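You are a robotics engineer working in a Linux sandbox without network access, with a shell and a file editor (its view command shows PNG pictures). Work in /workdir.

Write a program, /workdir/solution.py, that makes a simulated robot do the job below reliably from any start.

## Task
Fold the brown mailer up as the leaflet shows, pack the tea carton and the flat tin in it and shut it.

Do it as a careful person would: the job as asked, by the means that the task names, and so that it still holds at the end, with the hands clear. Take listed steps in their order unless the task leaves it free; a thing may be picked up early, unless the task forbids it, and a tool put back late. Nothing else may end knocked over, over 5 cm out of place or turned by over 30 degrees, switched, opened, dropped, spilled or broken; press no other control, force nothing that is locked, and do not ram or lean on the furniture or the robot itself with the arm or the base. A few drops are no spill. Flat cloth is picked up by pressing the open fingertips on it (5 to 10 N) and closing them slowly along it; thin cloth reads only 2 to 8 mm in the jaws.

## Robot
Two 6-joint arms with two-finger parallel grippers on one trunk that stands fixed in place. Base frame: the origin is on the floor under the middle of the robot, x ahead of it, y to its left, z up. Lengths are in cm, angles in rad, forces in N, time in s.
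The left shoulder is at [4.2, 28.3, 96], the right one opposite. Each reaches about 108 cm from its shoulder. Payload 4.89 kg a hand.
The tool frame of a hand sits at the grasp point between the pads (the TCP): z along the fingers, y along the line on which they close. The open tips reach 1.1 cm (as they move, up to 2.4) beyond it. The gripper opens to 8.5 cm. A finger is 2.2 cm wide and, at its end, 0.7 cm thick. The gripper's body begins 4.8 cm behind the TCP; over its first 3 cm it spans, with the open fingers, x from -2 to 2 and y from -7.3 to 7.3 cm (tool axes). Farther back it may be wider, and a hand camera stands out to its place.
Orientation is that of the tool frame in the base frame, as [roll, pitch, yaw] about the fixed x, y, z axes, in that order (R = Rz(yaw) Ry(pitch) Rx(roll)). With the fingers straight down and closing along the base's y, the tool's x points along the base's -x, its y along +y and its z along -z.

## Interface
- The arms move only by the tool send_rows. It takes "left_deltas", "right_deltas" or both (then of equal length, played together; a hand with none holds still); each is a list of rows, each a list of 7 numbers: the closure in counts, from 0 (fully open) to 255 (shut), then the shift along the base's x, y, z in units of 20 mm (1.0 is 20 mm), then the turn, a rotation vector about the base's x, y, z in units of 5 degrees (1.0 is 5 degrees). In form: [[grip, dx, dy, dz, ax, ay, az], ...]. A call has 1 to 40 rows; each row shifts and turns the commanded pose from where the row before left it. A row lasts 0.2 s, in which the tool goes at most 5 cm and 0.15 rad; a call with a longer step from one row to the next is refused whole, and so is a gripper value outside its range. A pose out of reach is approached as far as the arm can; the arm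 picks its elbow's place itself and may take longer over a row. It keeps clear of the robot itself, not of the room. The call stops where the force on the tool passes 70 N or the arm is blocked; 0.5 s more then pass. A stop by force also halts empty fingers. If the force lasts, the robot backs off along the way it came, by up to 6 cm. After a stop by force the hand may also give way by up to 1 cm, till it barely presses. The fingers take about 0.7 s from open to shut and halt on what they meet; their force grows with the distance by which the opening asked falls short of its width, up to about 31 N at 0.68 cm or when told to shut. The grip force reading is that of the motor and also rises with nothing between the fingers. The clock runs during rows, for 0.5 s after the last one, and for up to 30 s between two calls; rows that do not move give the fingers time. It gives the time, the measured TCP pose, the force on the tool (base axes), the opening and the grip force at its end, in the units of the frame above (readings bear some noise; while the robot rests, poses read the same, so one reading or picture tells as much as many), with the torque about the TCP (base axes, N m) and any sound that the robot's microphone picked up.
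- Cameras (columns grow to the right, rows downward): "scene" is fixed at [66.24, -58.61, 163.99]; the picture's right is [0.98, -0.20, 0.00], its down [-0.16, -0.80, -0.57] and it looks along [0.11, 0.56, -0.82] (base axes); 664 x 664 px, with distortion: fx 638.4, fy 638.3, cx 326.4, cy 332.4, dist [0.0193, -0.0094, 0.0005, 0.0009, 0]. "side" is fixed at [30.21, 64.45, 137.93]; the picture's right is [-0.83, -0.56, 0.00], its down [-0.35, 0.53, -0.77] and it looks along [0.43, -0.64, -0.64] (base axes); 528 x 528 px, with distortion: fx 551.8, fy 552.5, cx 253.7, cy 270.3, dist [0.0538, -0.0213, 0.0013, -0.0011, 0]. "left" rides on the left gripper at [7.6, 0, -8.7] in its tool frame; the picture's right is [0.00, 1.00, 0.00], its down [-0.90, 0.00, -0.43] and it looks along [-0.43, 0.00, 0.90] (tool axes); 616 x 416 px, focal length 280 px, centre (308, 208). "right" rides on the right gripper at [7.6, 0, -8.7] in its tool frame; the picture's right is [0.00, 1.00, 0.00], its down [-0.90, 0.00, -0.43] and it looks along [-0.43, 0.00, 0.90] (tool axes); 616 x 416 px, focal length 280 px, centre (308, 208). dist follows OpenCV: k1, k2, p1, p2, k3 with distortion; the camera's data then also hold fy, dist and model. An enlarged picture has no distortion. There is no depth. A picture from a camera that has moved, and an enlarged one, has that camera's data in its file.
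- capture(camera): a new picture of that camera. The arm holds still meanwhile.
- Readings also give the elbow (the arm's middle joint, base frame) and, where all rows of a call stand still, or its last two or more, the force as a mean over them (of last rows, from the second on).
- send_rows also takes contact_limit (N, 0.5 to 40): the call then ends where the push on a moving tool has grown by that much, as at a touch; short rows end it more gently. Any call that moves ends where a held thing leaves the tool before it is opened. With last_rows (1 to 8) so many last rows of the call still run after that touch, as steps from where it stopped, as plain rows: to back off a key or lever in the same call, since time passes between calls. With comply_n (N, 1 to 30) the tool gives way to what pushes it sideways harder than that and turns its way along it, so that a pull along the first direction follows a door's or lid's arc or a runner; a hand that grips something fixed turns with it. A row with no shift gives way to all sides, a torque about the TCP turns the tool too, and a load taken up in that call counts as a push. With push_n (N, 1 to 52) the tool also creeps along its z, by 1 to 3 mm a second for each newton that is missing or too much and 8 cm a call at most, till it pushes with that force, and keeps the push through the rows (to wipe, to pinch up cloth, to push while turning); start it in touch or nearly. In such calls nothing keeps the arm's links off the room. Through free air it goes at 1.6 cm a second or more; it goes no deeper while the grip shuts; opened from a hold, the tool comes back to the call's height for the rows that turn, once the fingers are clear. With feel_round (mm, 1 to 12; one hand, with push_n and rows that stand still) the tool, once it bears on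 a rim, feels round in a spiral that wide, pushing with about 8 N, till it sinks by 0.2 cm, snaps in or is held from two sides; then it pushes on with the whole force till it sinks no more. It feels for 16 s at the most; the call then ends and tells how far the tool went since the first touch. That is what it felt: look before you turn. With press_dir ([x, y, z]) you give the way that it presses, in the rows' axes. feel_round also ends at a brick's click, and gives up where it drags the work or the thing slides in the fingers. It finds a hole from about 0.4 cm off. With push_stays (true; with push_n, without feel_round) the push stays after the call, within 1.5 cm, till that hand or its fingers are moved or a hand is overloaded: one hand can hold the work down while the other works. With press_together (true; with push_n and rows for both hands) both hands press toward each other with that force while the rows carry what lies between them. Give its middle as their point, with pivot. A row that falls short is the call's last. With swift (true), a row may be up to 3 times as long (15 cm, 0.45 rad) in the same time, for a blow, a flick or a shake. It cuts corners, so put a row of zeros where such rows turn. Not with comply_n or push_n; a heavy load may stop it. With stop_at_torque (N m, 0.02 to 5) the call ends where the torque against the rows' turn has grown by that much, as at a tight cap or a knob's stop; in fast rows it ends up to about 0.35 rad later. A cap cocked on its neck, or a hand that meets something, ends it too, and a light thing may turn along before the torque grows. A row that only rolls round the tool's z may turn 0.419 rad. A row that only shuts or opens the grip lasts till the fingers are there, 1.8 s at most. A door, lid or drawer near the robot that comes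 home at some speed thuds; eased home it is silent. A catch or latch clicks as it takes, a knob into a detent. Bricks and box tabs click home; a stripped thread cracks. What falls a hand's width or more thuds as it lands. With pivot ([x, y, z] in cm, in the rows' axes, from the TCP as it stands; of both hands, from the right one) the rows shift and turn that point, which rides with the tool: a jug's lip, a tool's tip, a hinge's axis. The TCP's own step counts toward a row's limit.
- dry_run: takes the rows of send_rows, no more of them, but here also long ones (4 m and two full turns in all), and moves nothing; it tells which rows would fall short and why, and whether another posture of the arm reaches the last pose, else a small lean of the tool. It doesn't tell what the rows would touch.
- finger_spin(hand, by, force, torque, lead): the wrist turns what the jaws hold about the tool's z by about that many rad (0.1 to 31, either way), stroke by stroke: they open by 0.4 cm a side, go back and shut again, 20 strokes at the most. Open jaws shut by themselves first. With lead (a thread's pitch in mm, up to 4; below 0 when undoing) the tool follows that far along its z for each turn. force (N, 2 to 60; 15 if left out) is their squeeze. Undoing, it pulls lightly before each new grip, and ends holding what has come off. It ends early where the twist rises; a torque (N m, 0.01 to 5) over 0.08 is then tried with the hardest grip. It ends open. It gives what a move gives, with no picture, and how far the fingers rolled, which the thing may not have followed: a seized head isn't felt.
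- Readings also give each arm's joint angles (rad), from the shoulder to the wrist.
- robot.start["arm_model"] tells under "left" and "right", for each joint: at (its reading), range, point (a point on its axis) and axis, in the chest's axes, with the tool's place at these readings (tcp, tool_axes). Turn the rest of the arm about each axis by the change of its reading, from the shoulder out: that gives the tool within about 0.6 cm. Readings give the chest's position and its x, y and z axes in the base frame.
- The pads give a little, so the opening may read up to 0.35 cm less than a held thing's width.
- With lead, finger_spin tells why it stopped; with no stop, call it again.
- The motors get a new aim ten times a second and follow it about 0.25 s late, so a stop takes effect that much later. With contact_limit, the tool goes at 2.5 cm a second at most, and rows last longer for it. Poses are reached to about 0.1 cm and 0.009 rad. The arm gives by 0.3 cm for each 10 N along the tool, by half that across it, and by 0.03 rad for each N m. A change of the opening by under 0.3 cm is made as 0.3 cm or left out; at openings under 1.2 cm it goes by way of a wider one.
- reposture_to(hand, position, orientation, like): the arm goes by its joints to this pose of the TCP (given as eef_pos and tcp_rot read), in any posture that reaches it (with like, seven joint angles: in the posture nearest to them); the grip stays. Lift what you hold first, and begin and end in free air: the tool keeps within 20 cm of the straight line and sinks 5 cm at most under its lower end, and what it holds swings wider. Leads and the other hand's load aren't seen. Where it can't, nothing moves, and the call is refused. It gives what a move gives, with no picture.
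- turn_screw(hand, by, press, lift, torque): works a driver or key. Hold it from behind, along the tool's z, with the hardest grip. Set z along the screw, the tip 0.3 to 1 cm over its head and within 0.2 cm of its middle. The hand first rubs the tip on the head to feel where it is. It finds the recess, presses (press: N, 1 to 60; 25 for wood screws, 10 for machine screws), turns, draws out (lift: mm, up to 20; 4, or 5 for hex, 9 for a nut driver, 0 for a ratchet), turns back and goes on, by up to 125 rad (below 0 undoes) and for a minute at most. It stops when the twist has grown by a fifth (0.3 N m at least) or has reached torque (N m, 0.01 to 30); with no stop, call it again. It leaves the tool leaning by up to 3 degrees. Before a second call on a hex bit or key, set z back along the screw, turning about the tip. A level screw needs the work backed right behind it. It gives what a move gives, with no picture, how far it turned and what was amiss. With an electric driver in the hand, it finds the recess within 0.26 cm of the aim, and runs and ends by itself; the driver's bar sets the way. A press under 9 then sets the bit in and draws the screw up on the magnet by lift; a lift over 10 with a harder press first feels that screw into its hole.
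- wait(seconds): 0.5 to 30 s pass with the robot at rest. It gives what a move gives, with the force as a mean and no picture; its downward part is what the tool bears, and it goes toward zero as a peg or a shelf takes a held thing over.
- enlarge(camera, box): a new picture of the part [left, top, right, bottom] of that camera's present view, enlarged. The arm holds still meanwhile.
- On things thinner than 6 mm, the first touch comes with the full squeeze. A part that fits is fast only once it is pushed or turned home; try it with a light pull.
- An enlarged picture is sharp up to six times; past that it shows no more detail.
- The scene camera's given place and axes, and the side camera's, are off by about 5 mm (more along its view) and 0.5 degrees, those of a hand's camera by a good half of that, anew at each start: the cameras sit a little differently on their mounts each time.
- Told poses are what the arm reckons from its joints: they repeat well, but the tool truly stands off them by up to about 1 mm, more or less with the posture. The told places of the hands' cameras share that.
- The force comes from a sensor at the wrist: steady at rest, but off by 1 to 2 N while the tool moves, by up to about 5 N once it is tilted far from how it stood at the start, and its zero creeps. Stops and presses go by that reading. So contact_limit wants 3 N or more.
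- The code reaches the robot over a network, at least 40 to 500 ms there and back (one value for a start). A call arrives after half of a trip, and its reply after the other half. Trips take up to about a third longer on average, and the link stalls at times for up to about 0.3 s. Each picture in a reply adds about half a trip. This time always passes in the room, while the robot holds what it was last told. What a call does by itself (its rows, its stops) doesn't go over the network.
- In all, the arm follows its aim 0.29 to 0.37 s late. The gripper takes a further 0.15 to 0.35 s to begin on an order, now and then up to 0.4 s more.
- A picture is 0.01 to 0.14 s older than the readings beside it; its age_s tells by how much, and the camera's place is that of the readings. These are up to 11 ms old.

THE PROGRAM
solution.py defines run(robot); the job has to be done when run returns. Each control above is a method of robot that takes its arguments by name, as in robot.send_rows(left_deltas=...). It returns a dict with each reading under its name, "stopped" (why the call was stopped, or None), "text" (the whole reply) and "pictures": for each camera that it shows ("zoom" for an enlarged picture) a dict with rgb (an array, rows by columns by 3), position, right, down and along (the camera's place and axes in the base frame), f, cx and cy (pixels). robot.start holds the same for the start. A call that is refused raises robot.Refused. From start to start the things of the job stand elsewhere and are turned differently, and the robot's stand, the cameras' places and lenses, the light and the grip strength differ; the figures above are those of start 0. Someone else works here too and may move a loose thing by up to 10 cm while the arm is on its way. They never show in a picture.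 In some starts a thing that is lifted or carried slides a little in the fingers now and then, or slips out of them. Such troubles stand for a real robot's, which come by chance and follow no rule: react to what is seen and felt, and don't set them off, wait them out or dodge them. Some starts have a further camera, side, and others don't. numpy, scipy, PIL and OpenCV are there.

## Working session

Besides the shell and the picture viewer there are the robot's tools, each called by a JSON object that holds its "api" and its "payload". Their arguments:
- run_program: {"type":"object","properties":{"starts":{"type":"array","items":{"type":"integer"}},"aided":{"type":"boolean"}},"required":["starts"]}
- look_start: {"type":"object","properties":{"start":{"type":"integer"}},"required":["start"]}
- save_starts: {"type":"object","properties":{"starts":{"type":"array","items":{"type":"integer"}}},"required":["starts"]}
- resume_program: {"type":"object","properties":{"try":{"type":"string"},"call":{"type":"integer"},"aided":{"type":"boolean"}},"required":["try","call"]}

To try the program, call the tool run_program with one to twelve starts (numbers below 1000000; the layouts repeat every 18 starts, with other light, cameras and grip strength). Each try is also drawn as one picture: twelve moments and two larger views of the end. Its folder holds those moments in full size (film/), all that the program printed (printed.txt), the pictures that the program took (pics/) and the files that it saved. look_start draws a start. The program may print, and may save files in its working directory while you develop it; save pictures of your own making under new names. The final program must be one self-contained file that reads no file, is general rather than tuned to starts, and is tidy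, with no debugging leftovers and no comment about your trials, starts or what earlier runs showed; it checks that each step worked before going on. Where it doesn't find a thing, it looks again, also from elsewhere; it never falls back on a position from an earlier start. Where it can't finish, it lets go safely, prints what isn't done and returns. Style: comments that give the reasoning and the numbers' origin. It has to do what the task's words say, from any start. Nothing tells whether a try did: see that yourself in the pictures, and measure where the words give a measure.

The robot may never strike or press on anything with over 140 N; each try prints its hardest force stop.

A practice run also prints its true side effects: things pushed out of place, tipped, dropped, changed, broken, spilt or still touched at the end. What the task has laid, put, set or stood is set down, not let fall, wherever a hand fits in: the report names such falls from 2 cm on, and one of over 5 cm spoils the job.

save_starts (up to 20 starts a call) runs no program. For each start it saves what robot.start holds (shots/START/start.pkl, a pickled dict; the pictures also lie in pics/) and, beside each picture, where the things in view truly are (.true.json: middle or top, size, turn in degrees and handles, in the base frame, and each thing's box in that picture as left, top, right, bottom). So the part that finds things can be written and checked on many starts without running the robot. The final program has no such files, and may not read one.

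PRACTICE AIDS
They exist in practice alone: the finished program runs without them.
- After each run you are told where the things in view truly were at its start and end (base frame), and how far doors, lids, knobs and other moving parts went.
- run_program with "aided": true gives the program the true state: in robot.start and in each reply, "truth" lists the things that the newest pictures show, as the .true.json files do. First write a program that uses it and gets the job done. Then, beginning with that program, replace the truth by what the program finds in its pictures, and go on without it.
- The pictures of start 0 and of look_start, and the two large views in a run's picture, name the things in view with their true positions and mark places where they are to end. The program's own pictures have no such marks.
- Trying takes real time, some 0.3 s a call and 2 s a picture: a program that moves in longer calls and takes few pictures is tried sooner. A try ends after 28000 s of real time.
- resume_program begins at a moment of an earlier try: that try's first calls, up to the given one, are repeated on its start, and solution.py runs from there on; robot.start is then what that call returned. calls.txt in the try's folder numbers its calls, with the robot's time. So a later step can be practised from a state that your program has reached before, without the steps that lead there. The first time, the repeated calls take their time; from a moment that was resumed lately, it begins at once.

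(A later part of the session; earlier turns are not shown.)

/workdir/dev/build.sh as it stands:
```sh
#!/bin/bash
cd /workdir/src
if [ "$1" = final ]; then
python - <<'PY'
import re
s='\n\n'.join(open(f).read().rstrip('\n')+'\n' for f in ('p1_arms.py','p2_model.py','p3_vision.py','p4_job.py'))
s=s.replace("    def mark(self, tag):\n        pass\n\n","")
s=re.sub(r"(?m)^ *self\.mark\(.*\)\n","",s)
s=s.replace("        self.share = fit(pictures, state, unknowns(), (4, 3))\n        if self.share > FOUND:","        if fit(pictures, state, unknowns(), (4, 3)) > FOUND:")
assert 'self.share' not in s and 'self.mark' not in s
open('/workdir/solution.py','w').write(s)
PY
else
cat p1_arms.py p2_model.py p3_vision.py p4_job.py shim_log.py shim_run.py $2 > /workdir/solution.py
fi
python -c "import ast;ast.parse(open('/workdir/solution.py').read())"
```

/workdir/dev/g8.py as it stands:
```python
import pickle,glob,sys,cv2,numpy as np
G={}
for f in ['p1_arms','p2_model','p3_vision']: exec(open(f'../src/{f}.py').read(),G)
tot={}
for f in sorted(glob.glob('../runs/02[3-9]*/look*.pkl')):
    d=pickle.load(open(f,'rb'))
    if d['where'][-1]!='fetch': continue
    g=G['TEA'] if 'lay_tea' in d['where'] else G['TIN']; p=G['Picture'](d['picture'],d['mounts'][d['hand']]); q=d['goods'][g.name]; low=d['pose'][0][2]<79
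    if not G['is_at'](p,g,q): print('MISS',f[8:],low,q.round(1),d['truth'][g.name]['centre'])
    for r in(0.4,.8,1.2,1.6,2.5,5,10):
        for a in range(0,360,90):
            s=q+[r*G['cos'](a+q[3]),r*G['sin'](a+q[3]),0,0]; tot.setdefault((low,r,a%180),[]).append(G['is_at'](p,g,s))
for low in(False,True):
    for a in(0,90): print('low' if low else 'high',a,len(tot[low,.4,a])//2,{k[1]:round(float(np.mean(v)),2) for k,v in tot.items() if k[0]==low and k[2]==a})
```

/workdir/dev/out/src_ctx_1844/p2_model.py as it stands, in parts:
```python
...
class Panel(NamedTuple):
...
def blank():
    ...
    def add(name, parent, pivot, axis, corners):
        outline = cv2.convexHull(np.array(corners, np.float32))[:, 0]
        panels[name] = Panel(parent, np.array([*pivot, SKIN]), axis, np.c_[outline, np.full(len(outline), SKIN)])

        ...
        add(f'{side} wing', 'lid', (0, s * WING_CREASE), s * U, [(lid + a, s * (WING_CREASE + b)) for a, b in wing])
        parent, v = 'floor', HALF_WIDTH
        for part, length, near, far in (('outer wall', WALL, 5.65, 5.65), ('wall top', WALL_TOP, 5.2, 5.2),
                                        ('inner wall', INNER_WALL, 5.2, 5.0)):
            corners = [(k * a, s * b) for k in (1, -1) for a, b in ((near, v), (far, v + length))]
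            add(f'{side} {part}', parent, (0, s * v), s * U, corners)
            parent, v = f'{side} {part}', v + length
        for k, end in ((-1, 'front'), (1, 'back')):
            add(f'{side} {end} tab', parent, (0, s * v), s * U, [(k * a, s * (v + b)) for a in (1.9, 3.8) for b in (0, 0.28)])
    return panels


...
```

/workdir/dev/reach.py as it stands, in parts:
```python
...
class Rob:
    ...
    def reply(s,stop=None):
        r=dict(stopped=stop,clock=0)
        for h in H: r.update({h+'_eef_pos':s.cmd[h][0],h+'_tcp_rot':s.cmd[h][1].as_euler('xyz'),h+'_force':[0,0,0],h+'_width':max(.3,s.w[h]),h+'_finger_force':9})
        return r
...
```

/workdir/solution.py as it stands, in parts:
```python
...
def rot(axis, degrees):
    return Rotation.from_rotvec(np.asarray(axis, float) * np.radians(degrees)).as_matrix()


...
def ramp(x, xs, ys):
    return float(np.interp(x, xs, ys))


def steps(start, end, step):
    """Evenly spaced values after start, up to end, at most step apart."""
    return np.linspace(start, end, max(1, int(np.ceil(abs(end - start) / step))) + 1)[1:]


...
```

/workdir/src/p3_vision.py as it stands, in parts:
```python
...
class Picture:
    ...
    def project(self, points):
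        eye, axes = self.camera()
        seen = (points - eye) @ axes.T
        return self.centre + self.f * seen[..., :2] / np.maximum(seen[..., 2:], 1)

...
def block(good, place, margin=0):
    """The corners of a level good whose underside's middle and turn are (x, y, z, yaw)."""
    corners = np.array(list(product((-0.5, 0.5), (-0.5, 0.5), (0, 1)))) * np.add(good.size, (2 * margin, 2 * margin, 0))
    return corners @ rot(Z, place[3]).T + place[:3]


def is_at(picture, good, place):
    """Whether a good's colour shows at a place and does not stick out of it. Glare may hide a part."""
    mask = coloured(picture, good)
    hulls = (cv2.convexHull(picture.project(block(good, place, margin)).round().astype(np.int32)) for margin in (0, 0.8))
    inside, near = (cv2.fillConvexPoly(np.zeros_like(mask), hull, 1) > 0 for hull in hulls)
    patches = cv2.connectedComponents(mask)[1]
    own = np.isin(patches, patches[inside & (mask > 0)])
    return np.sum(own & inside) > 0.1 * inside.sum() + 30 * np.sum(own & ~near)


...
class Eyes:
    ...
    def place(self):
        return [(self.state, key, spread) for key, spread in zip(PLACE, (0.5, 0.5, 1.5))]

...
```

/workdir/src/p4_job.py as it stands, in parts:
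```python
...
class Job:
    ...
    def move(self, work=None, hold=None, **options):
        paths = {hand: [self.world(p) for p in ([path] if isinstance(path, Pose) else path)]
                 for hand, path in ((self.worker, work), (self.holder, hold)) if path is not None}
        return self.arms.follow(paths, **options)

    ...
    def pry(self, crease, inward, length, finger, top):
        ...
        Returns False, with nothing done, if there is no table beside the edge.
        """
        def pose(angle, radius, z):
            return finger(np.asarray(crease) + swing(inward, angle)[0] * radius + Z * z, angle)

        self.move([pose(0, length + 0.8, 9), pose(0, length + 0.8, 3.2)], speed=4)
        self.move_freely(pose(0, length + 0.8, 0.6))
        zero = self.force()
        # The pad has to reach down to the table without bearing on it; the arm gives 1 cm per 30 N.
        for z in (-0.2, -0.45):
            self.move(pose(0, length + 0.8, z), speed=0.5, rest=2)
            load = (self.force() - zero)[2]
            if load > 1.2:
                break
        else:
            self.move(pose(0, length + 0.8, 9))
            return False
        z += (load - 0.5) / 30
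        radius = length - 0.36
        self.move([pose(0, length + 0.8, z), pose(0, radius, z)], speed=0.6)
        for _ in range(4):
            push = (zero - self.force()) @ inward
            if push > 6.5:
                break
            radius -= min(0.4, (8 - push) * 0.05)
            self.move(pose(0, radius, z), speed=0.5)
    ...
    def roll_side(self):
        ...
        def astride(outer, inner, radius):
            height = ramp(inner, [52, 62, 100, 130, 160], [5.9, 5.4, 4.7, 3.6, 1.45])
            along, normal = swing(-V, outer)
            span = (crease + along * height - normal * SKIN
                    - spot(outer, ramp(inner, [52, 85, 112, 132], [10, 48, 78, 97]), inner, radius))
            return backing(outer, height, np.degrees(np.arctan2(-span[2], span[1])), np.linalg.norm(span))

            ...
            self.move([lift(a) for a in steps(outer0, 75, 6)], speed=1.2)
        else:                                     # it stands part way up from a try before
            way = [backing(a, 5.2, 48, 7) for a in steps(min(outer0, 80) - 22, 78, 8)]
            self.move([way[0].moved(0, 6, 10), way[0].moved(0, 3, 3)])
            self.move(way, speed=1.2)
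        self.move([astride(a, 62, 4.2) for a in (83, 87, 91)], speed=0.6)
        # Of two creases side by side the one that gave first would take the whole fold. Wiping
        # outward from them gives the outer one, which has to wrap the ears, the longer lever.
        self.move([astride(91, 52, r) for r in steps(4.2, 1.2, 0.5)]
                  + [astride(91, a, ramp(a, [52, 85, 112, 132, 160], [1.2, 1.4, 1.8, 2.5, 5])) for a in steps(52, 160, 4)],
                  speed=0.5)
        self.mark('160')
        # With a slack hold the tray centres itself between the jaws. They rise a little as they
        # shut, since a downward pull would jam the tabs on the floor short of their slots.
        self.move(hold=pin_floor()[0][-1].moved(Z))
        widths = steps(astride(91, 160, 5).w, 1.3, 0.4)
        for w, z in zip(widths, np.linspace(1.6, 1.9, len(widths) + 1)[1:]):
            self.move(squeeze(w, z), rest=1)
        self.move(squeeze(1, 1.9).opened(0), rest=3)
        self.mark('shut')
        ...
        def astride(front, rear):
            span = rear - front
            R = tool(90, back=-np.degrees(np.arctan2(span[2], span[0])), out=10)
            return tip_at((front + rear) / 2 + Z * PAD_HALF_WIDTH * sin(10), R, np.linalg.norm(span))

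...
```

{"api": "run_program", "payload": {"starts": [119,123,105,137,141], "aided": true}}

```text
start 119: the program ran to its end; ended at 128 s after 64 calls; force stops 0; side effects: mailer left inner is still touched; picture: runs/033_start119/film.png
truly, at the start (base frame, cm): brown mailer middle [58.9, -9.8, 74.1], turned -83.0 degrees; tea carton middle [68.1, 33.9, 75.0], turned 32.0 degrees; brown mailer inside top [59.3, -9.7, 74.3], turned -83.0 degrees; flat tin middle [63.4, -38.1, 74.9], turned 90.0 degrees; brown mailer left inner wall middle [56.5, 9.2, 74.1], turned to 0.0 degrees (shut 90.0, open 0.0); brown mailer left wall top middle [56.9, 5.8, 74.1], turned to 0.0 degrees (shut 90.0, open 0.0); brown mailer right inner wall middle [61.3, -28.8, 74.1], turned to 0.0 degrees (shut 90.0, open 0.0); brown mailer left outer wall middle [57.4, 2.4, 74.1], turned to -0.0 degrees (shut 90.0, open 0.0); brown mailer right wall top middle [60.9, -25.4, 74.1], turned to 0.0 degrees (shut 90.0, open 0.0); brown mailer right outer wall middle [60.5, -21.9, 74.1], turned to -0.0 degrees (shut 90.0, open 0.0); brown mailer right front ear middle [51.8, -22.0, 74.1], turned to -0.0 degrees (shut 90.0, open 0.0); brown mailer left front ear middle [49.0, 0.3, 74.1], turned to -0.0 degrees (shut 90.0, open 0.0); brown mailer left back ear middle [66.0, 2.4, 74.1], turned to 0.0 degrees (shut 90.0, open 0.0); brown mailer right back ear middle [68.8, -19.8, 74.1], turned to 0.0 degrees (shut 90.0, open 0.0); brown mailer left lid wing middle [74.8, 2.6, 74.1], turned to 0.0 degrees (shut 90.0, open 0.0); brown mailer front wall middle [50.3, -10.9, 74.1], turned to -0.0 degrees (shut 90.0, open 0.0)
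truly, at the end (base frame, cm): brown mailer middle [58.3, 0.0, 74.2], turned -90.0 degrees; tea carton middle [68.1, 33.9, 75.0], turned 32.0 degrees; brown mailer inside top [58.7, 0.0, 74.3], turned -90.0 degrees; flat tin middle [63.4, -38.1, 74.9], turned 90.0 degrees; brown mailer left wall top middle [58.3, 15.8, 74.1], turned to -0.2 degrees (shut 90.0, open 0.0); brown mailer left inner wall middle [58.3, 19.2, 74.1], turned to 0.5 degrees (shut 90.0, open 0.0); brown mailer left outer wall middle [58.3, 12.3, 74.2], turned to -0.3 degrees (shut 90.0, open 0.0); brown mailer left front ear middle [51.5, 11.2, 76.9], turned to 0.0 degrees (shut 90.0, open 0.0); brown mailer left back ear middle [66.0, 11.2, 76.3], turned to 0.1 degrees (shut 90.0, open 0.0); brown mailer left lid wing middle [72.3, 10.3, 82.3], turned to 0.1 degrees (shut 90.0, open 0.0); brown mailer front wall middle [51.4, 0.0, 77.0], turned to 64.1 degrees (shut 90.0, open 0.0); brown mailer back wall middle [66.2, 0.0, 76.4], turned to 44.1 degrees (shut 90.0, open 0.0); brown mailer lid middle [72.3, 0.0, 82.3], turned to -0.7 degrees (shut 90.0, open 0.0); brown mailer right front ear middle [51.5, -11.2, 76.9], turned to 0.0 degrees (shut 90.0, open 0.0); brown mailer tuck flap middle [78.3, 0.0, 87.9], turned to -0.0 degrees (shut 90.0, open 0.0); brown mailer right back ear middle [66.1, -11.2, 76.2], turned to 0.1 degrees (shut 90.0, open 0.0)
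truly, parts that move: brown mailer left inner wall turns from 90 (shut) to 0 (open) degrees: 0 at the start, 0 to 0.6 on the way, 0.5 at the end; brown mailer left wall top turns from 90 (shut) to 0 (open) degrees: 0 at the start, -0.2 to 0 on the way, -0.2 at the end; brown mailer right inner wall turns from 90 (shut) to 0 (open) degrees: 0 at the start, 0 to 0 on the way, 0 at the end; brown mailer left outer wall turns from 90 (shut) to 0 (open) degrees: -0 at the start, -0.6 to 1.5 on the way, -0.3 at the end; brown mailer right wall top turns from 90 (shut) to 0 (open) degrees: 0 at the start, 0 to 0 on the way, -0 at the end; brown mailer right outer wall turns from 90 (shut) to 0 (open) degrees: -0 at the start, -0 to 1.5 on the way, 0.2 at the end; brown mailer right front ear turns from 90 (shut) to 0 (open) degrees: -0 at the start, -0 to -0 on the way, 0 at the end; brown mailer left front ear turns from 90 (shut) to 0 (open) degrees: -0 at the start, -0 to -0 on the way, 0 at the end

start 123: the program ran to its end; ended at 141 s after 63 calls; force stops 0; side effects: mailer right inner is still touched; picture: runs/033_start123/film.png
truly, at the start (base frame, cm): brown mailer middle [60.3, -3.0, 74.1], turned -99.0 degrees; tea carton middle [66.2, 34.7, 75.0], turned -158.0 degrees; brown mailer inside top [60.7, -3.1, 74.3], turned -99.0 degrees; flat tin middle [62.1, -36.3, 74.9], turned 176.0 degrees; brown mailer left inner wall middle [63.3, 15.9, 74.1], turned to 0.0 degrees (shut 90.0, open 0.0); brown mailer left wall top middle [62.8, 12.5, 74.1], turned to 0.0 degrees (shut 90.0, open 0.0); brown mailer left outer wall middle [62.2, 9.0, 74.1], turned to -0.0 degrees (shut 90.0, open 0.0); brown mailer left back ear middle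 [70.5, 6.6, 74.1], turned to 0.0 degrees (shut 90.0, open 0.0); brown mailer left front ear middle [53.6, 9.4, 74.1], turned to -0.0 degrees (shut 90.0, open 0.0); brown mailer right inner wall middle [57.2, -22.0, 74.1], turned to 0.0 degrees (shut 90.0, open 0.0); brown mailer left lid wing middle [79.0, 4.3, 74.1], turned to 0.0 degrees (shut 90.0, open 0.0); brown mailer right wall top middle [57.8, -18.6, 74.1], turned to 0.0 degrees (shut 90.0, open 0.0); brown mailer right outer wall middle [58.3, -15.1, 74.1], turned to -0.0 degrees (shut 90.0, open 0.0); brown mailer right front ear middle [50.0, -12.7, 74.1], turned to -0.0 degrees (shut 90.0, open 0.0); brown mailer right back ear middle [66.9, -15.5, 74.1], turned to 0.0 degrees (shut 90.0, open 0.0); brown mailer back wall middle [68.9, -4.4, 74.1], turned to -0.0 degrees (shut 90.0, open 0.0)
truly, at the end (base frame, cm): brown mailer middle [59.7, 0.0, 74.2], turned -90.0 degrees; tea carton middle [66.2, 34.7, 75.0], turned -158.0 degrees; brown mailer inside top [60.1, 0.0, 74.3], turned -90.0 degrees; flat tin middle [62.1, -36.3, 74.9], turned 176.0 degrees; brown mailer right wall top middle [59.7, -15.8, 74.1], turned to -0.3 degrees (shut 90.0, open 0.0); brown mailer right inner wall middle [59.7, -19.2, 74.1], turned to 0.5 degrees (shut 90.0, open 0.0); brown mailer right outer wall middle [59.7, -12.3, 74.2], turned to -0.2 degrees (shut 90.0, open 0.0); brown mailer right front ear middle [52.8, -11.2, 76.9], turned to 0.0 degrees (shut 90.0, open 0.0); brown mailer right back ear middle [67.3, -11.3, 76.3], turned to 0.1 degrees (shut 90.0, open 0.0); brown mailer right lid wing middle [73.4, -10.3, 82.6], turned to 0.1 degrees (shut 90.0, open 0.0); brown mailer front wall middle [52.8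, 0.0, 77.0], turned to 64.3 degrees (shut 90.0, open 0.0); brown mailer back wall middle [67.5, -0.1, 76.4], turned to 46.0 degrees (shut 90.0, open 0.0); brown mailer lid middle [73.4, -0.1, 82.6], turned to -0.3 degrees (shut 90.0, open 0.0); brown mailer left front ear middle [52.9, 11.2, 76.9], turned to 0.0 degrees (shut 90.0, open 0.0); brown mailer tuck flap middle [79.1, -0.1, 88.4], turned to -0.0 degrees (shut 90.0, open 0.0); brown mailer left outer wall middle [59.8, 12.2, 74.2], turned to 0.2 degrees (shut 90.0, open 0.0)
truly, parts that move: brown mailer left inner wall turns from 90 (shut) to 0 (open) degrees: 0 at the start, 0 to 0 on the way, -0 at the end; brown mailer left wall top turns from 90 (shut) to 0 (open) degrees: 0 at the start, 0 to 0 on the way, -0 at the end; brown mailer left outer wall turns from 90 (shut) to 0 (open) degrees: -0 at the start, -0 to 2.5 on the way, 0.2 at the end; brown mailer left back ear turns from 90 (shut) to 0 (open) degrees: 0 at the start, 0 to 0.1 on the way, 0.1 at the end; brown mailer left front ear turns from 90 (shut) to 0 (open) degrees: -0 at the start, -0 to -0 on the way, 0 at the end; brown mailer right inner wall turns from 90 (shut) to 0 (open) degrees: 0 at the start, 0 to 0.6 on the way, 0.5 at the end; brown mailer left lid wing turns from 90 (shut) to 0 (open) degrees: 0 at the start, 0 to 0.1 on the way, 0.1 at the end; brown mailer right wall top turns from 90 (shut) to 0 (open) degrees: 0 at the start, -0.4 to 0 on the way, -0.3 at the end

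start 105: the program ran to its end; ended at 129 s after 63 calls; force stops 0; side effects: mailer right inner is still touched; picture: runs/033_start105/film.png
truly, at the start (base frame, cm): brown mailer middle [60.3, -3.0, 74.1], turned -99.0 degrees; tea carton middle [66.2, 34.7, 75.0], turned -158.0 degrees; brown mailer inside top [60.7, -3.1, 74.3], turned -99.0 degrees; flat tin middle [62.1, -36.2, 74.9], turned 176.0 degrees; brown mailer left inner wall middle [63.3, 15.9, 74.1], turned to 0.0 degrees (shut 90.0, open 0.0); brown mailer right inner wall middle [57.2, -21.9, 74.1], turned to 0.0 degrees (shut 90.0, open 0.0); brown mailer right wall top middle [57.8, -18.6, 74.1], turned to 0.0 degrees (shut 90.0, open 0.0); brown mailer left wall top middle [62.8, 12.5, 74.1], turned to 0.0 degrees (shut 90.0, open 0.0); brown mailer right outer wall middle [58.3, -15.1, 74.1], turned to -0.0 degrees (shut 90.0, open 0.0); brown mailer left outer wall middle [62.2, 9.1, 74.1], turned to -0.0 degrees (shut 90.0, open 0.0); brown mailer right back ear middle [66.9, -15.4, 74.1], turned to 0.0 degrees (shut 90.0, open 0.0); brown mailer right front ear middle [50.0, -12.7, 74.1], turned to -0.0 degrees (shut 90.0, open 0.0); green t-shirt middle [86.7, 55.3, 77.7], its own corners (two of the hem, then the upper outer ends) [[85.7, 46.9, 74.2], [83.9, 56.0, 74.2], [96.8, 56.9, 74.1], [79.2, 49.5, 74.1]], the middle of its top edge [93.6, 64.1, 74.7], 17% lying open; brown mailer left back ear middle [70.5, 6.7, 74.1], turned to 0.0 degrees (shut 90.0, open 0.0); brown mailer left front ear middle [53.6, 9.4, 74.1], turned to -0.0 degrees (shut 90.0, open 0.0); brown mailer right lid wing middle [75.7, -15.9, 74.1], turned to 0.0 degrees (shut 90.0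, open 0.0)
truly, at the end (base frame, cm): brown mailer middle [59.7, 0.0, 74.2], turned -90.0 degrees; tea carton middle [66.2, 34.7, 75.0], turned -158.0 degrees; brown mailer inside top [60.1, 0.0, 74.3], turned -90.0 degrees; flat tin middle [62.1, -36.2, 74.9], turned 176.0 degrees; brown mailer right wall top middle [59.7, -15.8, 74.1], turned to -0.4 degrees (shut 90.0, open 0.0); brown mailer right inner wall middle [59.7, -19.2, 74.1], turned to 0.5 degrees (shut 90.0, open 0.0); brown mailer right outer wall middle [59.7, -12.3, 74.2], turned to -0.0 degrees (shut 90.0, open 0.0); brown mailer right front ear middle [52.8, -11.2, 76.9], turned to 0.0 degrees (shut 90.0, open 0.0); brown mailer right back ear middle [67.4, -11.2, 76.2], turned to 0.1 degrees (shut 90.0, open 0.0); brown mailer right lid wing middle [73.7, -10.3, 82.3], turned to 0.1 degrees (shut 90.0, open 0.0); brown mailer front wall middle [52.8, 0.0, 77.0], turned to 64.2 degrees (shut 90.0, open 0.0); brown mailer back wall middle [67.5, 0.0, 76.4], turned to 43.9 degrees (shut 90.0, open 0.0); brown mailer lid middle [73.7, 0.0, 82.2], turned to -0.5 degrees (shut 90.0, open 0.0); brown mailer left front ear middle [52.8, 11.2, 76.9], turned to -0.0 degrees (shut 90.0, open 0.0); brown mailer tuck flap middle [79.6, 0.0, 87.8], turned to -0.0 degrees (shut 90.0, open 0.0); brown mailer left outer wall middle [59.7, 12.2, 74.2], turned to 0.0 degrees (shut 90.0, open 0.0)
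truly, parts that move: brown mailer left inner wall turns from 90 (shut) to 0 (open) degrees: 0 at the start, 0 to 0 on the way, 0 at the end; brown mailer right inner wall turns from 90 (shut) to 0 (open) degrees: 0 at the start, 0 to 0.5 on the way, 0.5 at the end; brown mailer right wall top turns from 90 (shut) to 0 (open) degrees: 0 at the start, -0.4 to 0 on the way, -0.4 at the end; brown mailer left wall top turns from 90 (shut) to 0 (open) degrees: 0 at the start, 0 to 0 on the way, 0 at the end; brown mailer right outer wall turns from 90 (shut) to 0 (open) degrees: -0 at the start, -0.1 to 1.8 on the way, -0 at the end; brown mailer left outer wall turns from 90 (shut) to 0 (open) degrees: -0 at the start, -0 to 1.9 on the way, 0 at the end; brown mailer right back ear turns from 90 (shut) to 0 (open) degrees: 0 at the start, 0 to 0.1 on the way, 0.1 at the end; brown mailer right front ear turns from 90 (shut) to 0 (open) degrees: -0 at the start, -0 to -0 on the way, 0 at the end

start 137: the program ran to its end; ended at 122 s after 54 calls; force stops 0; side effects: mailer left inner is still touched; picture: runs/033_start137/film.png
truly, at the start (base frame, cm): brown mailer middle [58.9, -9.8, 74.1], turned -83.0 degrees; tea carton middle [68.1, 33.9, 75.0], turned 32.0 degrees; brown mailer inside top [59.3, -9.7, 74.3], turned -83.0 degrees; flat tin middle [63.4, -38.1, 74.9], turned 90.0 degrees; brown mailer right front ear middle [51.8, -21.9, 74.1], turned to -0.0 degrees (shut 90.0, open 0.0); brown mailer right inner wall middle [61.3, -28.8, 74.1], turned to 0.0 degrees (shut 90.0, open 0.0); brown mailer right wall top middle [60.9, -25.4, 74.1], turned to 0.0 degrees (shut 90.0, open 0.0); brown mailer right outer wall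 middle [60.5, -21.9, 74.1], turned to -0.0 degrees (shut 90.0, open 0.0); brown mailer front wall middle [50.3, -10.8, 74.1], turned to -0.0 degrees (shut 90.0, open 0.0); brown mailer right back ear middle [68.8, -19.8, 74.1], turned to 0.0 degrees (shut 90.0, open 0.0); brown mailer left inner wall middle [56.5, 9.3, 74.1], turned to 0.0 degrees (shut 90.0, open 0.0); brown mailer left wall top middle [56.9, 5.9, 74.1], turned to 0.0 degrees (shut 90.0, open 0.0); brown mailer left back ear middle [66.0, 2.4, 74.1], turned to 0.0 degrees (shut 90.0, open 0.0); brown mailer left lid wing middle [74.8, 2.6, 74.1], turned to 0.0 degrees (shut 90.0, open 0.0); brown mailer left outer wall middle [57.4, 2.4, 74.1], turned to -0.0 degrees (shut 90.0, open 0.0); brown mailer back wall middle [67.6, -8.7, 74.1], turned to -0.0 degrees (shut 90.0, open 0.0)
truly, at the end (base frame, cm): brown mailer middle [55.7, 0.0, 74.2], turned -90.0 degrees; tea carton middle [68.1, 33.9, 75.0], turned 32.0 degrees; brown mailer inside top [56.1, 0.0, 74.3], turned -90.0 degrees; flat tin middle [63.4, -38.1, 74.9], turned 90.0 degrees; brown mailer left wall top middle [55.7, 15.7, 74.1], turned to -0.2 degrees (shut 90.0, open 0.0); brown mailer left inner wall middle [55.7, 19.1, 74.1], turned to 0.5 degrees (shut 90.0, open 0.0); brown mailer left outer wall middle [55.7, 12.2, 74.2], turned to -0.4 degrees (shut 90.0, open 0.0); brown mailer left front ear middle [48.8, 11.2, 76.9], turned to 0.0 degrees (shut 90.0, open 0.0); brown mailer left back ear middle [63.4, 11.2, 76.3], turned to 0.0 degrees (shut 90.0, open 0.0); brown mailer left lid wing middle [69.7, 10.2, 82.3], turned to 0.0 degrees (shut 90.0, open 0.0); brown mailer front wall middle [48.8, 0.0, 77.0], turned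 to 64.4 degrees (shut 90.0, open 0.0); brown mailer back wall middle [63.5, 0.0, 76.4], turned to 44.0 degrees (shut 90.0, open 0.0); brown mailer lid middle [69.7, -0.1, 82.3], turned to -0.6 degrees (shut 90.0, open 0.0); brown mailer right front ear middle [48.8, -11.2, 76.9], turned to 0.0 degrees (shut 90.0, open 0.0); brown mailer tuck flap middle [75.6, -0.1, 87.9], turned to -0.0 degrees (shut 90.0, open 0.0); brown mailer right outer wall middle [55.7, -12.3, 74.2], turned to 0.2 degrees (shut 90.0, open 0.0)
truly, parts that move: brown mailer right front ear turns from 90 (shut) to 0 (open) degrees: -0 at the start, -0 to -0 on the way, 0 at the end; brown mailer right inner wall turns from 90 (shut) to 0 (open) degrees: 0 at the start, 0 to 0 on the way, 0 at the end; brown mailer right wall top turns from 90 (shut) to 0 (open) degrees: 0 at the start, 0 to 0 on the way, -0 at the end; brown mailer right outer wall turns from 90 (shut) to 0 (open) degrees: -0 at the start, -0 to 1.8 on the way, 0.2 at the end; brown mailer front wall turns from 90 (shut) to 0 (open) degrees: -0 at the start, -2 to 111.4 on the way, 64.4 at the end; brown mailer right back ear turns from 90 (shut) to 0 (open) degrees: 0 at the start, 0 to 0.1 on the way, 0.1 at the end; brown mailer left inner wall turns from 90 (shut) to 0 (open) degrees: 0 at the start, 0 to 0.6 on the way, 0.5 at the end; brown mailer left wall top turns from 90 (shut) to 0 (open) degrees: 0 at the start, -0.4 to 0 on the way, -0.2 at the end

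start 141: the program ran to its end; ended at 147 s after 65 calls; force stops 0; side effects: mailer right inner is still touched; picture: runs/033_start141/film.png
truly, at the start (base frame, cm): brown mailer middle [60.3, -3.0, 74.1], turned -99.0 degrees; tea carton middle [66.2, 34.7, 75.0], turned -158.0 degrees; brown mailer inside top [60.7, -3.1, 74.3], turned -99.0 degrees; flat tin middle [62.1, -36.3, 74.9], turned 176.0 degrees; brown mailer left front ear middle [53.6, 9.4, 74.1], turned to -0.0 degrees (shut 90.0, open 0.0); brown mailer right inner wall middle [57.2, -22.0, 74.1], turned to 0.0 degrees (shut 90.0, open 0.0); brown mailer left inner wall middle [63.3, 15.9, 74.1], turned to 0.0 degrees (shut 90.0, open 0.0); brown mailer left wall top middle [62.8, 12.5, 74.1], turned to 0.0 degrees (shut 90.0, open 0.0); brown mailer right wall top middle [57.8, -18.6, 74.1], turned to 0.0 degrees (shut 90.0, open 0.0); brown mailer left outer wall middle [62.2, 9.0, 74.1], turned to -0.0 degrees (shut 90.0, open 0.0); brown mailer right outer wall middle [58.3, -15.1, 74.1], turned to -0.0 degrees (shut 90.0, open 0.0); brown mailer right back ear middle [66.9, -15.5, 74.1], turned to 0.0 degrees (shut 90.0, open 0.0); brown mailer right front ear middle [50.0, -12.7, 74.1], turned to -0.0 degrees (shut 90.0, open 0.0); brown mailer front wall middle [51.7, -1.7, 74.1], turned to 0.0 degrees (shut 90.0, open 0.0); brown mailer left back ear middle [70.5, 6.6, 74.1], turned to 0.0 degrees (shut 90.0, open 0.0); brown mailer right lid wing middle [75.7, -15.9, 74.1], turned to 0.0 degrees (shut 90.0, open 0.0)
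truly, at the end (base frame, cm): brown mailer middle [59.6, 0.0, 74.2], turned -90.0 degrees; tea carton middle [66.2, 34.7, 75.0], turned -158.0 degrees; brown mailer inside top [60.0, 0.0, 74.3], turned -90.0 degrees; flat tin middle [62.1, -36.3, 74.9], turned 176.0 degrees; brown mailer right wall top middle [59.6, -15.8, 74.1], turned to -0.4 degrees (shut 90.0, open 0.0); brown mailer right inner wall middle [59.6, -19.2, 74.1], turned to 0.5 degrees (shut 90.0, open 0.0); brown mailer right outer wall middle [59.6, -12.3, 74.2], turned to 0.0 degrees (shut 90.0, open 0.0); brown mailer right front ear middle [52.8, -11.2, 76.9], turned to 0.0 degrees (shut 90.0, open 0.0); brown mailer right back ear middle [67.3, -11.2, 76.3], turned to 0.1 degrees (shut 90.0, open 0.0); brown mailer right lid wing middle [73.3, -10.3, 82.5], turned to 0.1 degrees (shut 90.0, open 0.0); brown mailer front wall middle [52.8, 0.0, 77.0], turned to 64.8 degrees (shut 90.0, open 0.0); brown mailer back wall middle [67.4, 0.0, 76.4], turned to 45.8 degrees (shut 90.0, open 0.0); brown mailer lid middle [73.4, -0.1, 82.5], turned to -0.3 degrees (shut 90.0, open 0.0); brown mailer left front ear middle [52.8, 11.2, 76.9], turned to 0.0 degrees (shut 90.0, open 0.0); brown mailer tuck flap middle [79.1, -0.1, 88.4], turned to -0.0 degrees (shut 90.0, open 0.0); brown mailer left back ear middle [67.3, 11.2, 76.3], turned to 0.1 degrees (shut 90.0, open 0.0)
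truly, parts that move: brown mailer left front ear turns from 90 (shut) to 0 (open) degrees: -0 at the start, -0 to -0 on the way, 0 at the end; brown mailer right inner wall turns from 90 (shut) to 0 (open) degrees: 0 at the start, 0 to 0.5 on the way, 0.5 at the end; brown mailer left inner wall turns from 90 (shut) to 0 (open) degrees: 0 at the start, 0 to 0 on the way, -0 at the end; brown mailer left wall top turns from 90 (shut) to 0 (open) degrees: 0 at the start, 0 to 0 on the way, -0 at the end; brown mailer right wall top turns from 90 (shut) to 0 (open) degrees: 0 at the start, -0.5 to 0 on the way, -0.4 at the end; brown mailer left outer wall turns from 90 (shut) to 0 (open) degrees: -0 at the start, -0 to 2.3 on the way, 0.2 at the end; brown mailer right outer wall turns from 90 (shut) to 0 (open) degrees: -0 at the start, -0.3 to 2.2 on the way, 0 at the end; brown mailer right back ear turns from 90 (shut) to 0 (open) degrees: 0 at the start, 0 to 0.1 on the way, 0.1 at the end
```

```bash
cd /workdir; for d in runs/033*; do echo $d; grep "LOOK\|pry\|dragged\|top:\|>>" $d/log.txt | cut -c1-130; done
```

```text
runs/033_start105
45 l LOOK n2 0.92 0s: at(60.3 -3.0 74.0 -9.2)  box(-0.0 -0.0 0.1 0.0) 
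57 l dragged: tip(-13.2 2.5 9.5) w5.04 F(0.3 -0.1 0.0) H28 box(-0.4 0.0 -0.1 0.0) 
61 l LOOK n2 0.88 0s: at(63.0 -2.8 74.0 -9.6)  box(-0.1 -0.1 0.3 0.0) 
70 l pry z=-0.11 k=0.36: tip(-9.1 3.0 0.4) w5.20 F(-6.2 0.1 4.2) H25 box(0.0 -0.1 0.6 0.0) 
78 l top: tip(-4.8 3.0 11.8) w5.20 F(-5.0 1.0 2.8) H24 box(1.4 -0.0 0.5 38.0) BW=38 FW=7
128 l LOOK n2 0.81 2s: at(59.8 0.1 74.0 0.2) bw=44 fw=64 box(-0.1 -0.1 -0.2 0.0) BW=44 FW=64
runs/033_start119
44 r LOOK n2 0.93 0s: at(59.0 -9.9 74.0 7.4)  box(-0.1 -0.1 -0.2 0.0) 
56 r dragged: tip(-13.1 2.6 9.4) w5.04 F(0.1 0.0 -0.9) H24 box(-0.5 0.1 0.3 0.0) 
60 r LOOK n2 0.91 0s: at(61.8 -10.1 74.0 8.0)  box(-0.0 -0.1 -0.0 0.0) 
69 r pry z=-0.08 k=0.45: tip(-9.1 3.0 0.4) w5.15 F(-7.5 0.6 3.9) H21 box(0.0 -0.1 0.0 0.0) 
77 r top: tip(-4.7 3.0 11.7) w5.15 F(-7.5 1.8 3.3) H20 box(1.4 -0.1 0.2 38.0) BW=37 FW=8
128 r LOOK n2 0.79 2s: at(58.5 -0.1 74.0 0.2) bw=44 fw=65 box(-0.2 -0.1 -0.2 0.0) BW=44 FW=64
runs/033_start123
50 l LOOK n2 0.91 0s: at(60.2 -3.0 73.9 -9.3)  box(0.1 -0.0 0.2 0.0) 
64 l dragged: tip(-13.0 2.4 9.5) w5.08 F(0.5 0.4 -0.7) H29 box(-0.3 0.0 -0.3 0.0) 
69 l LOOK n2 0.93 0s: at(62.9 -2.8 73.9 -9.7)  box(0.1 -0.1 0.0 0.0) 
78 l pry z=-0.09 k=0.36: tip(-9.1 2.9 0.4) w5.08 F(-6.1 0.2 5.0) H27 box(0.2 -0.1 -0.3 0.0) 
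86 l top: tip(-4.6 3.0 11.8) w5.04 F(-4.3 1.2 3.1) H25 box(1.5 -0.1 -0.2 38.0) BW=38 FW=7 LOW=2
140 l LOOK n2 0.68 2s: at(59.7 0.1 73.9 -0.5) bw=46 fw=67 box(-0.0 -0.1 0.3 0.0) BW=46 FW=64
runs/033_start137
48 r LOOK n2 0.85 0s: at(59.0 -9.8 73.9 7.0)  box(-0.1 0.0 0.1 0.0) 
59 r pry z=-0.40 k=0.36: tip(-9.1 2.9 -0.0) w5.08 F(-7.5 0.2 1.8) H21 box(0.1 -0.1 -0.0 0.0) 
67 r top: tip(-4.6 2.9 11.3) w5.04 F(-4.2 -0.6 1.5) H21 box(1.4 -0.0 0.1 39.0) BW=39 FW=7
122 r LOOK n2 0.70 2s: at(55.8 -0.1 73.9 -0.4) bw=44 fw=65 box(-0.1 -0.1 0.4 0.0) BW=44 FW=64
runs/033_start141
50 l LOOK n2 0.91 0s: at(60.3 -3.0 74.0 -9.3)  box(0.0 0.0 0.2 0.0) 
63 l dragged: tip(-13.1 2.6 9.4) w4.99 F(-0.1 -0.3 -0.2) H27 box(-0.4 0.1 -0.3 0.0) 
68 l LOOK n2 0.89 0s: at(63.1 -2.8 74.0 -9.8)  box(-0.1 -0.1 -0.0 0.0) 
80 l pry z=-0.11 k=0.52: tip(-9.1 3.0 0.4) w5.15 F(-9.1 0.0 4.6) H22 box(0.1 -0.0 -0.2 0.0) 
89 l top: tip(-4.7 3.0 11.7) w5.12 F(-6.6 0.9 3.7) H21 box(1.4 -0.0 -0.0 38.0) BW=37 FW=8 LOW=2
146 l LOOK n2 0.68 2s: at(59.7 0.1 74.0 -0.5) bw=46 fw=68 box(-0.1 -0.1 0.5 0.0) BW=46 FW=65
```

```bash
cd /workdir; python - <<'PY'
s=open('src/p4_job.py').read()
s=s.replace("        for z in (-0.2, -0.45):\n","        for z in (-0.2, -0.35, -0.5):\n")
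s=s.replace("            if load > 1.2:\n","            if load > 3:                          # the sensor drifts by up to 2\n")
s=s.replace("z += (load - 0.5) / 30","z += (load - 1) / 30")
s=s.replace('''        # The pad has to reach down to the table without bearing on it; the arm gives 1 cm per 30 N.
''','''        # The pad has to rest lightly on the table, or it rides over the card. The arm gives 1 cm per 30 N.
''')
open('src/p4_job.py','w').write(s)
PY
dev/build.sh final; python -m pyflakes solution.py 2>&1 | head; awk 'length>120{print FILENAME": "FNR": "length}' solution.py; wc solution.py; grep -n "def pry" -A50 solution.py
```

```text
python3.13: No module named pyflakes
solution.py: 258: 126
solution.py: 521: 121
solution.py: 1192: 123
 1438  9098 70609 solution.py
887:    def pry(self, crease, inward, length, finger, top):
888-        """Lifts a flat panel by friction on its cut edge, and leaves it creased part way up.
889-
890-        No finger gets under card that lies flat. Pushed toward its crease with 8 N, the edge
891-        follows the pad instead. finger(point, angle) is the pose that puts the pad at a point.
892-        Returns False, with nothing done, if there is no table beside the edge.
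893-        """
894-        def pose(angle, radius, z):
895-            return finger(np.asarray(crease) + swing(inward, angle)[0] * radius + Z * z, angle)
896-
897-        self.move([pose(0, length + 0.8, 9), pose(0, length + 0.8, 3.2)], speed=4)
898-        self.move_freely(pose(0, length + 0.8, 0.6))
899-        zero = self.force()
900-        # The pad has to rest lightly on the table, or it rides over the card. The arm gives 1 cm per 30 N.
901-        for z in (-0.2, -0.35, -0.5):
902-            self.move(pose(0, length + 0.8, z), speed=0.5, rest=2)
903-            load = (self.force() - zero)[2]
904-            if load > 3:                          # the sensor drifts by up to 2
905-                break
906-        else:
907-            self.move(pose(0, length + 0.8, 9))
908-            return False
909-        z += (load - 1) / 30
910-        radius = length - 0.36
911-        self.move([pose(0, length + 0.8, z), pose(0, radius, z)], speed=0.6)
912-        for _ in range(4):
913-            push = (zero - self.force()) @ inward
914-            if push > 6.5:
915-                break
916-            radius -= min(0.4, (8 - push) * 0.05)
917-            self.move(pose(0, radius, z), speed=0.5)
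918-        self.move([pose(a, radius, z) for a in steps(0, 14, 4)], speed=0.6)
919-        self.move([pose(a, radius, z) for a in steps(14, top, 5)], speed=1.2)
920-        self.arms.wait(2)
921-        kept = 0.55 * (top - 14.5)                # a crease is elastic up to 14.5 degrees
922-        self.move([pose(a, radius, z) for a in steps(top, kept, 5)] + [pose(kept, length + 1.5, z)], speed=1.5)
923-        return True
924-
925-    def drag(self, distance):
926-        """Draws the blank away from the robot with the hand that pins it."""
927-        way, last, way_out = self.holds[self.holder]
928-        last, *way_out = (pose.moved(U * distance) for pose in (last, *way_out))
929-        self.holds[self.holder] = way, last, way_out
930-        self.arms.follow({self.holder: [last]}, speed=0.5)
931-        self.state['x'] += distance
932-
933-    def way_to_workplace(self):
934-        """Places (x, y, yaw) on the way to one that is square to the robot and clear of the goods."""
935-        grid = np.array([(i, j) for i in (-0.5, 0, 0.5) for j in (-0.5, 0, 0.5)])
936-        spots = np.vstack([grid * good.size[:2] @ rot(Z, yaw)[:2, :2].T + (x, y)
937-                           for good, (x, y, _, yaw) in self.eyes.goods.items()])
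```

```bash
cd /workdir; python - <<'PY'
s=open('src/p2_model.py').read()
s=s.replace("""            add(f'{side} {end} tab', parent, (0, s * v), s * U, [(k * a, s * (v + b)) for a in (1.9, 3.8) for b in (0, 0.28)])
""","""            corners = [(k * a, s * (v + b)) for a in (1.9, 3.8) for b in (0, 0.28)]
            add(f'{side} {end} tab', parent, (0, s * v), s * U, corners)
""")
open('src/p2_model.py','w').write(s)
s=open('src/p3_vision.py').read()
s=s.replace("""    corners = np.array(list(product((-0.5, 0.5), (-0.5, 0.5), (0, 1)))) * np.add(good.size, (2 * margin, 2 * margin, 0))
    return corners @ rot(Z, place[3]).T + place[:3]
""","""    cube = np.array(list(product((-0.5, 0.5), (-0.5, 0.5), (0, 1))))
    return cube * (good.size + 2 * margin * (U + V)) @ rot(Z, place[3]).T + place[:3]
""")
s=s.replace("""    hulls = (cv2.convexHull(picture.project(block(good, place, margin)).round().astype(np.int32)) for margin in (0, 0.8))
    inside, near = (cv2.fillConvexPoly(np.zeros_like(mask), hull, 1) > 0 for hull in hulls)
""","""    corners = (picture.project(block(good, place, margin)).round().astype(np.int32) for margin in (0, 0.8))
    inside, near = (cv2.fillConvexPoly(np.zeros_like(mask), cv2.convexHull(c), 1) > 0 for c in corners)
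""")
open('src/p3_vision.py','w').write(s)
s=open('src/p4_job.py').read()
s=s.replace("""        self.move([astride(91, 52, r) for r in steps(4.2, 1.2, 0.5)]
                  + [astride(91, a, ramp(a, [52, 85, 112, 132, 160], [1.2, 1.4, 1.8, 2.5, 5])) for a in steps(52, 160, 4)],
                  speed=0.5)
""","""        way = [astride(91, 52, r) for r in steps(4.2, 1.2, 0.5)]
        way += [astride(91, a, ramp(a, [52, 85, 112, 132, 160], [1.2, 1.4, 1.8, 2.5, 5])) for a in steps(52, 160, 4)]
        self.move(way, speed=0.5)
""")
open('src/p4_job.py','w').write(s)
PY
dev/build.sh final; awk 'length>120{print FILENAME": "FNR": "length}' solution.py; cd dev; python g8.py | tail -4; python reach.py "[7,12]" 1.0 | grep -v "dry run" | cut -c1-200; cd ..; cp solution.py dev/out/final_v1.py; grep -c "mark\|truth" solution.py
```

```text
high 0 49 {0.4: 1.0, 0.8: 1.0, 1.2: 0.38, 1.6: 0.03, 2.5: 0.06, 5: 0.06, 10: 0.0}
high 90 49 {0.4: 1.0, 0.8: 0.97, 1.2: 0.0, 1.6: 0.0, 2.5: 0.0, 5: 0.0, 10: 0.0}
low 0 43 {0.4: 1.0, 0.8: 1.0, 1.2: 0.49, 1.6: 0.26, 2.5: 0.0, 5: 0.0, 10: 0.0}
low 90 43 {0.4: 1.0, 0.8: 1.0, 1.2: 0.02, 1.6: 0.0, 2.5: 0.0, 5: 0.0, 10: 0.0}
7   crease_walls: the blank does not lie clear of the edge of the table
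     fold_ears/fold_ear:491 n right pedestal 0.20; leaflet left w2 0.80; leaflet left w3 0.60; leaflet left cam 0.80; leaflet left link 1.30
     fold_ears/fold_ear:487 leaflet left link -4.00; leaflet left w2 -5.50; leaflet left w3 -5.90; leaflet left fa -3.20; leaflet left cam -5.40; leaflet left fb 1.20; leaflet left w1 1.20; leaflet le
     fold_ears/fold_ear:488 leaflet left w2 -3.60; leaflet left w3 -3.90; leaflet left link -2.00; leaflet left fa -1.20; leaflet left cam -3.40
     fold_ears/right_wall:502 leaflet left w2 -3.70; leaflet left w3 -4.20; leaflet left link -1.40; leaflet left fa -0.50; leaflet left cam -3.40
     fold_ears/right_wall:503 leaflet left w2 0.20; leaflet left w3 -0.30; leaflet left cam 0.50
     fold_ears/right_wall:504 leaflet left w2 -3.70; leaflet left w3 -4.20; leaflet left cam -3.40; leaflet left link -1.40; leaflet left fa -0.50
     lock_sides/roll_side:574 leaflet left link 1.70; leaflet left cam 1.80
     lay_tea/fetch:663 n left pedestal 0.60
     lay_tea/fetch:667 n left pedestal 0.60
     lay_tea/fetch:668 n left pedestal 0.60
     lay_tea/fetch:675 n left pedestal 0.90
     shut/fold_wing:755 n right pedestal -0.20; leaflet left cam -5.20; leaflet left w2 -3.00; leaflet left w3 -3.20; leaflet left link -3.10; leaflet left fa -2.30
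     shut/fold_wing:756 leaflet left w2 1.00; leaflet left w3 0.80; leaflet left link 0.80; leaflet left fa 1.60; leaflet left cam -1.20
     shut/fold_wing:762 leaflet left cam 1.00
12   crease_walls: the blank does not lie clear of the edge of the table
     crease_walls/drag:311 leaflet left link -0.60; leaflet left fa 0.10; leaflet left w2 1.50; leaflet left w3 1.60
     let_go/release:151 leaflet left w2 1.20; leaflet left w3 1.30; leaflet left link -0.90; leaflet left fa -0.20
     raise_walls/fold_back_wall:451 leaflet left fa -4.00; leaflet left fb -3.90; leaflet left link -1.10; leaflet left cam -1.80; leaflet left w2 1.20; leaflet left w3 0.00
     raise_walls/fold_back_wall:453 leaflet left w3 0.80; leaflet left link -0.30; leaflet left fa -3.20; leaflet left fb -3.10; leaflet left cam -1.00
     fold_ears/fold_ear:487 leaflet right cam -0.80; leaflet right w2 0.90; leaflet right w3 0.90; leaflet right link 1.30; leaflet right fb 2.00
     fold_ears/fold_ear:488 leaflet right w2 1.70; leaflet right w3 1.70; leaflet right cam -0.00
     fold_ears/right_wall:502 leaflet right cam 1.50
     fold_ears/right_wall:504 leaflet right cam 1.50
     tuck_flap/hold:141 leaflet right cam -5.20; leaflet right w2 -2.40; leaflet right w3 -3.10; leaflet right link -0.40; leaflet right fb 0.40
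     tuck_flap/hold:142 leaflet right w2 -2.40; leaflet right w3 -3.00; leaflet right link -0.40; leaflet right fb 0.40; leaflet right cam -5.20; leaflet right fore 1.60; leaflet right w1 1.60
     tuck_flap/hold:144 leaflet right w2 -0.20; leaflet right w3 -0.80; leaflet right link 1.80; leaflet right cam -2.90
     tuck_flap/release:151 leaflet right fore 1.60; leaflet right w1 1.60; leaflet right w2 -2.40; leaflet right w3 -3.10; leaflet right link -0.40; leaflet right fb 0.40; leaflet right cam -5.20
     shut/park:131 leaflet right cam 1.90
0
```

```bash
cd /workdir/dev; sed -i "s/h+'_force':\[0,0,0\]/h+'_force':[0,0,min(9,max(0,30*(76.7-s.cmd[h][0][2])))]/" reach.py; python reach.py "[7,12]" 1.0 | grep -v "dry run" | cut -c1-200
```

```text
7   workplace [46.3  0.   0. ]
     crease_side/pry:295 near cam cam -0.10
     crease_side/pry:297 near cam cam 0.20
     lay_tea/fetch:663 n left pedestal 0.60
     lay_tea/fetch:667 n left pedestal 0.60
     lay_tea/fetch:668 n left pedestal 0.60
     lay_tea/fetch:675 n left pedestal 0.90
12   workplace [43.3  2.   0. ]
     raise_walls/fold_back_wall:451 leaflet left fa 1.10; leaflet left fb 1.40
     raise_walls/fold_back_wall:453 leaflet left fa 1.90
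     crease_side/pry:295 near cam cam -0.10
     crease_side/pry:297 near cam cam 0.20
```

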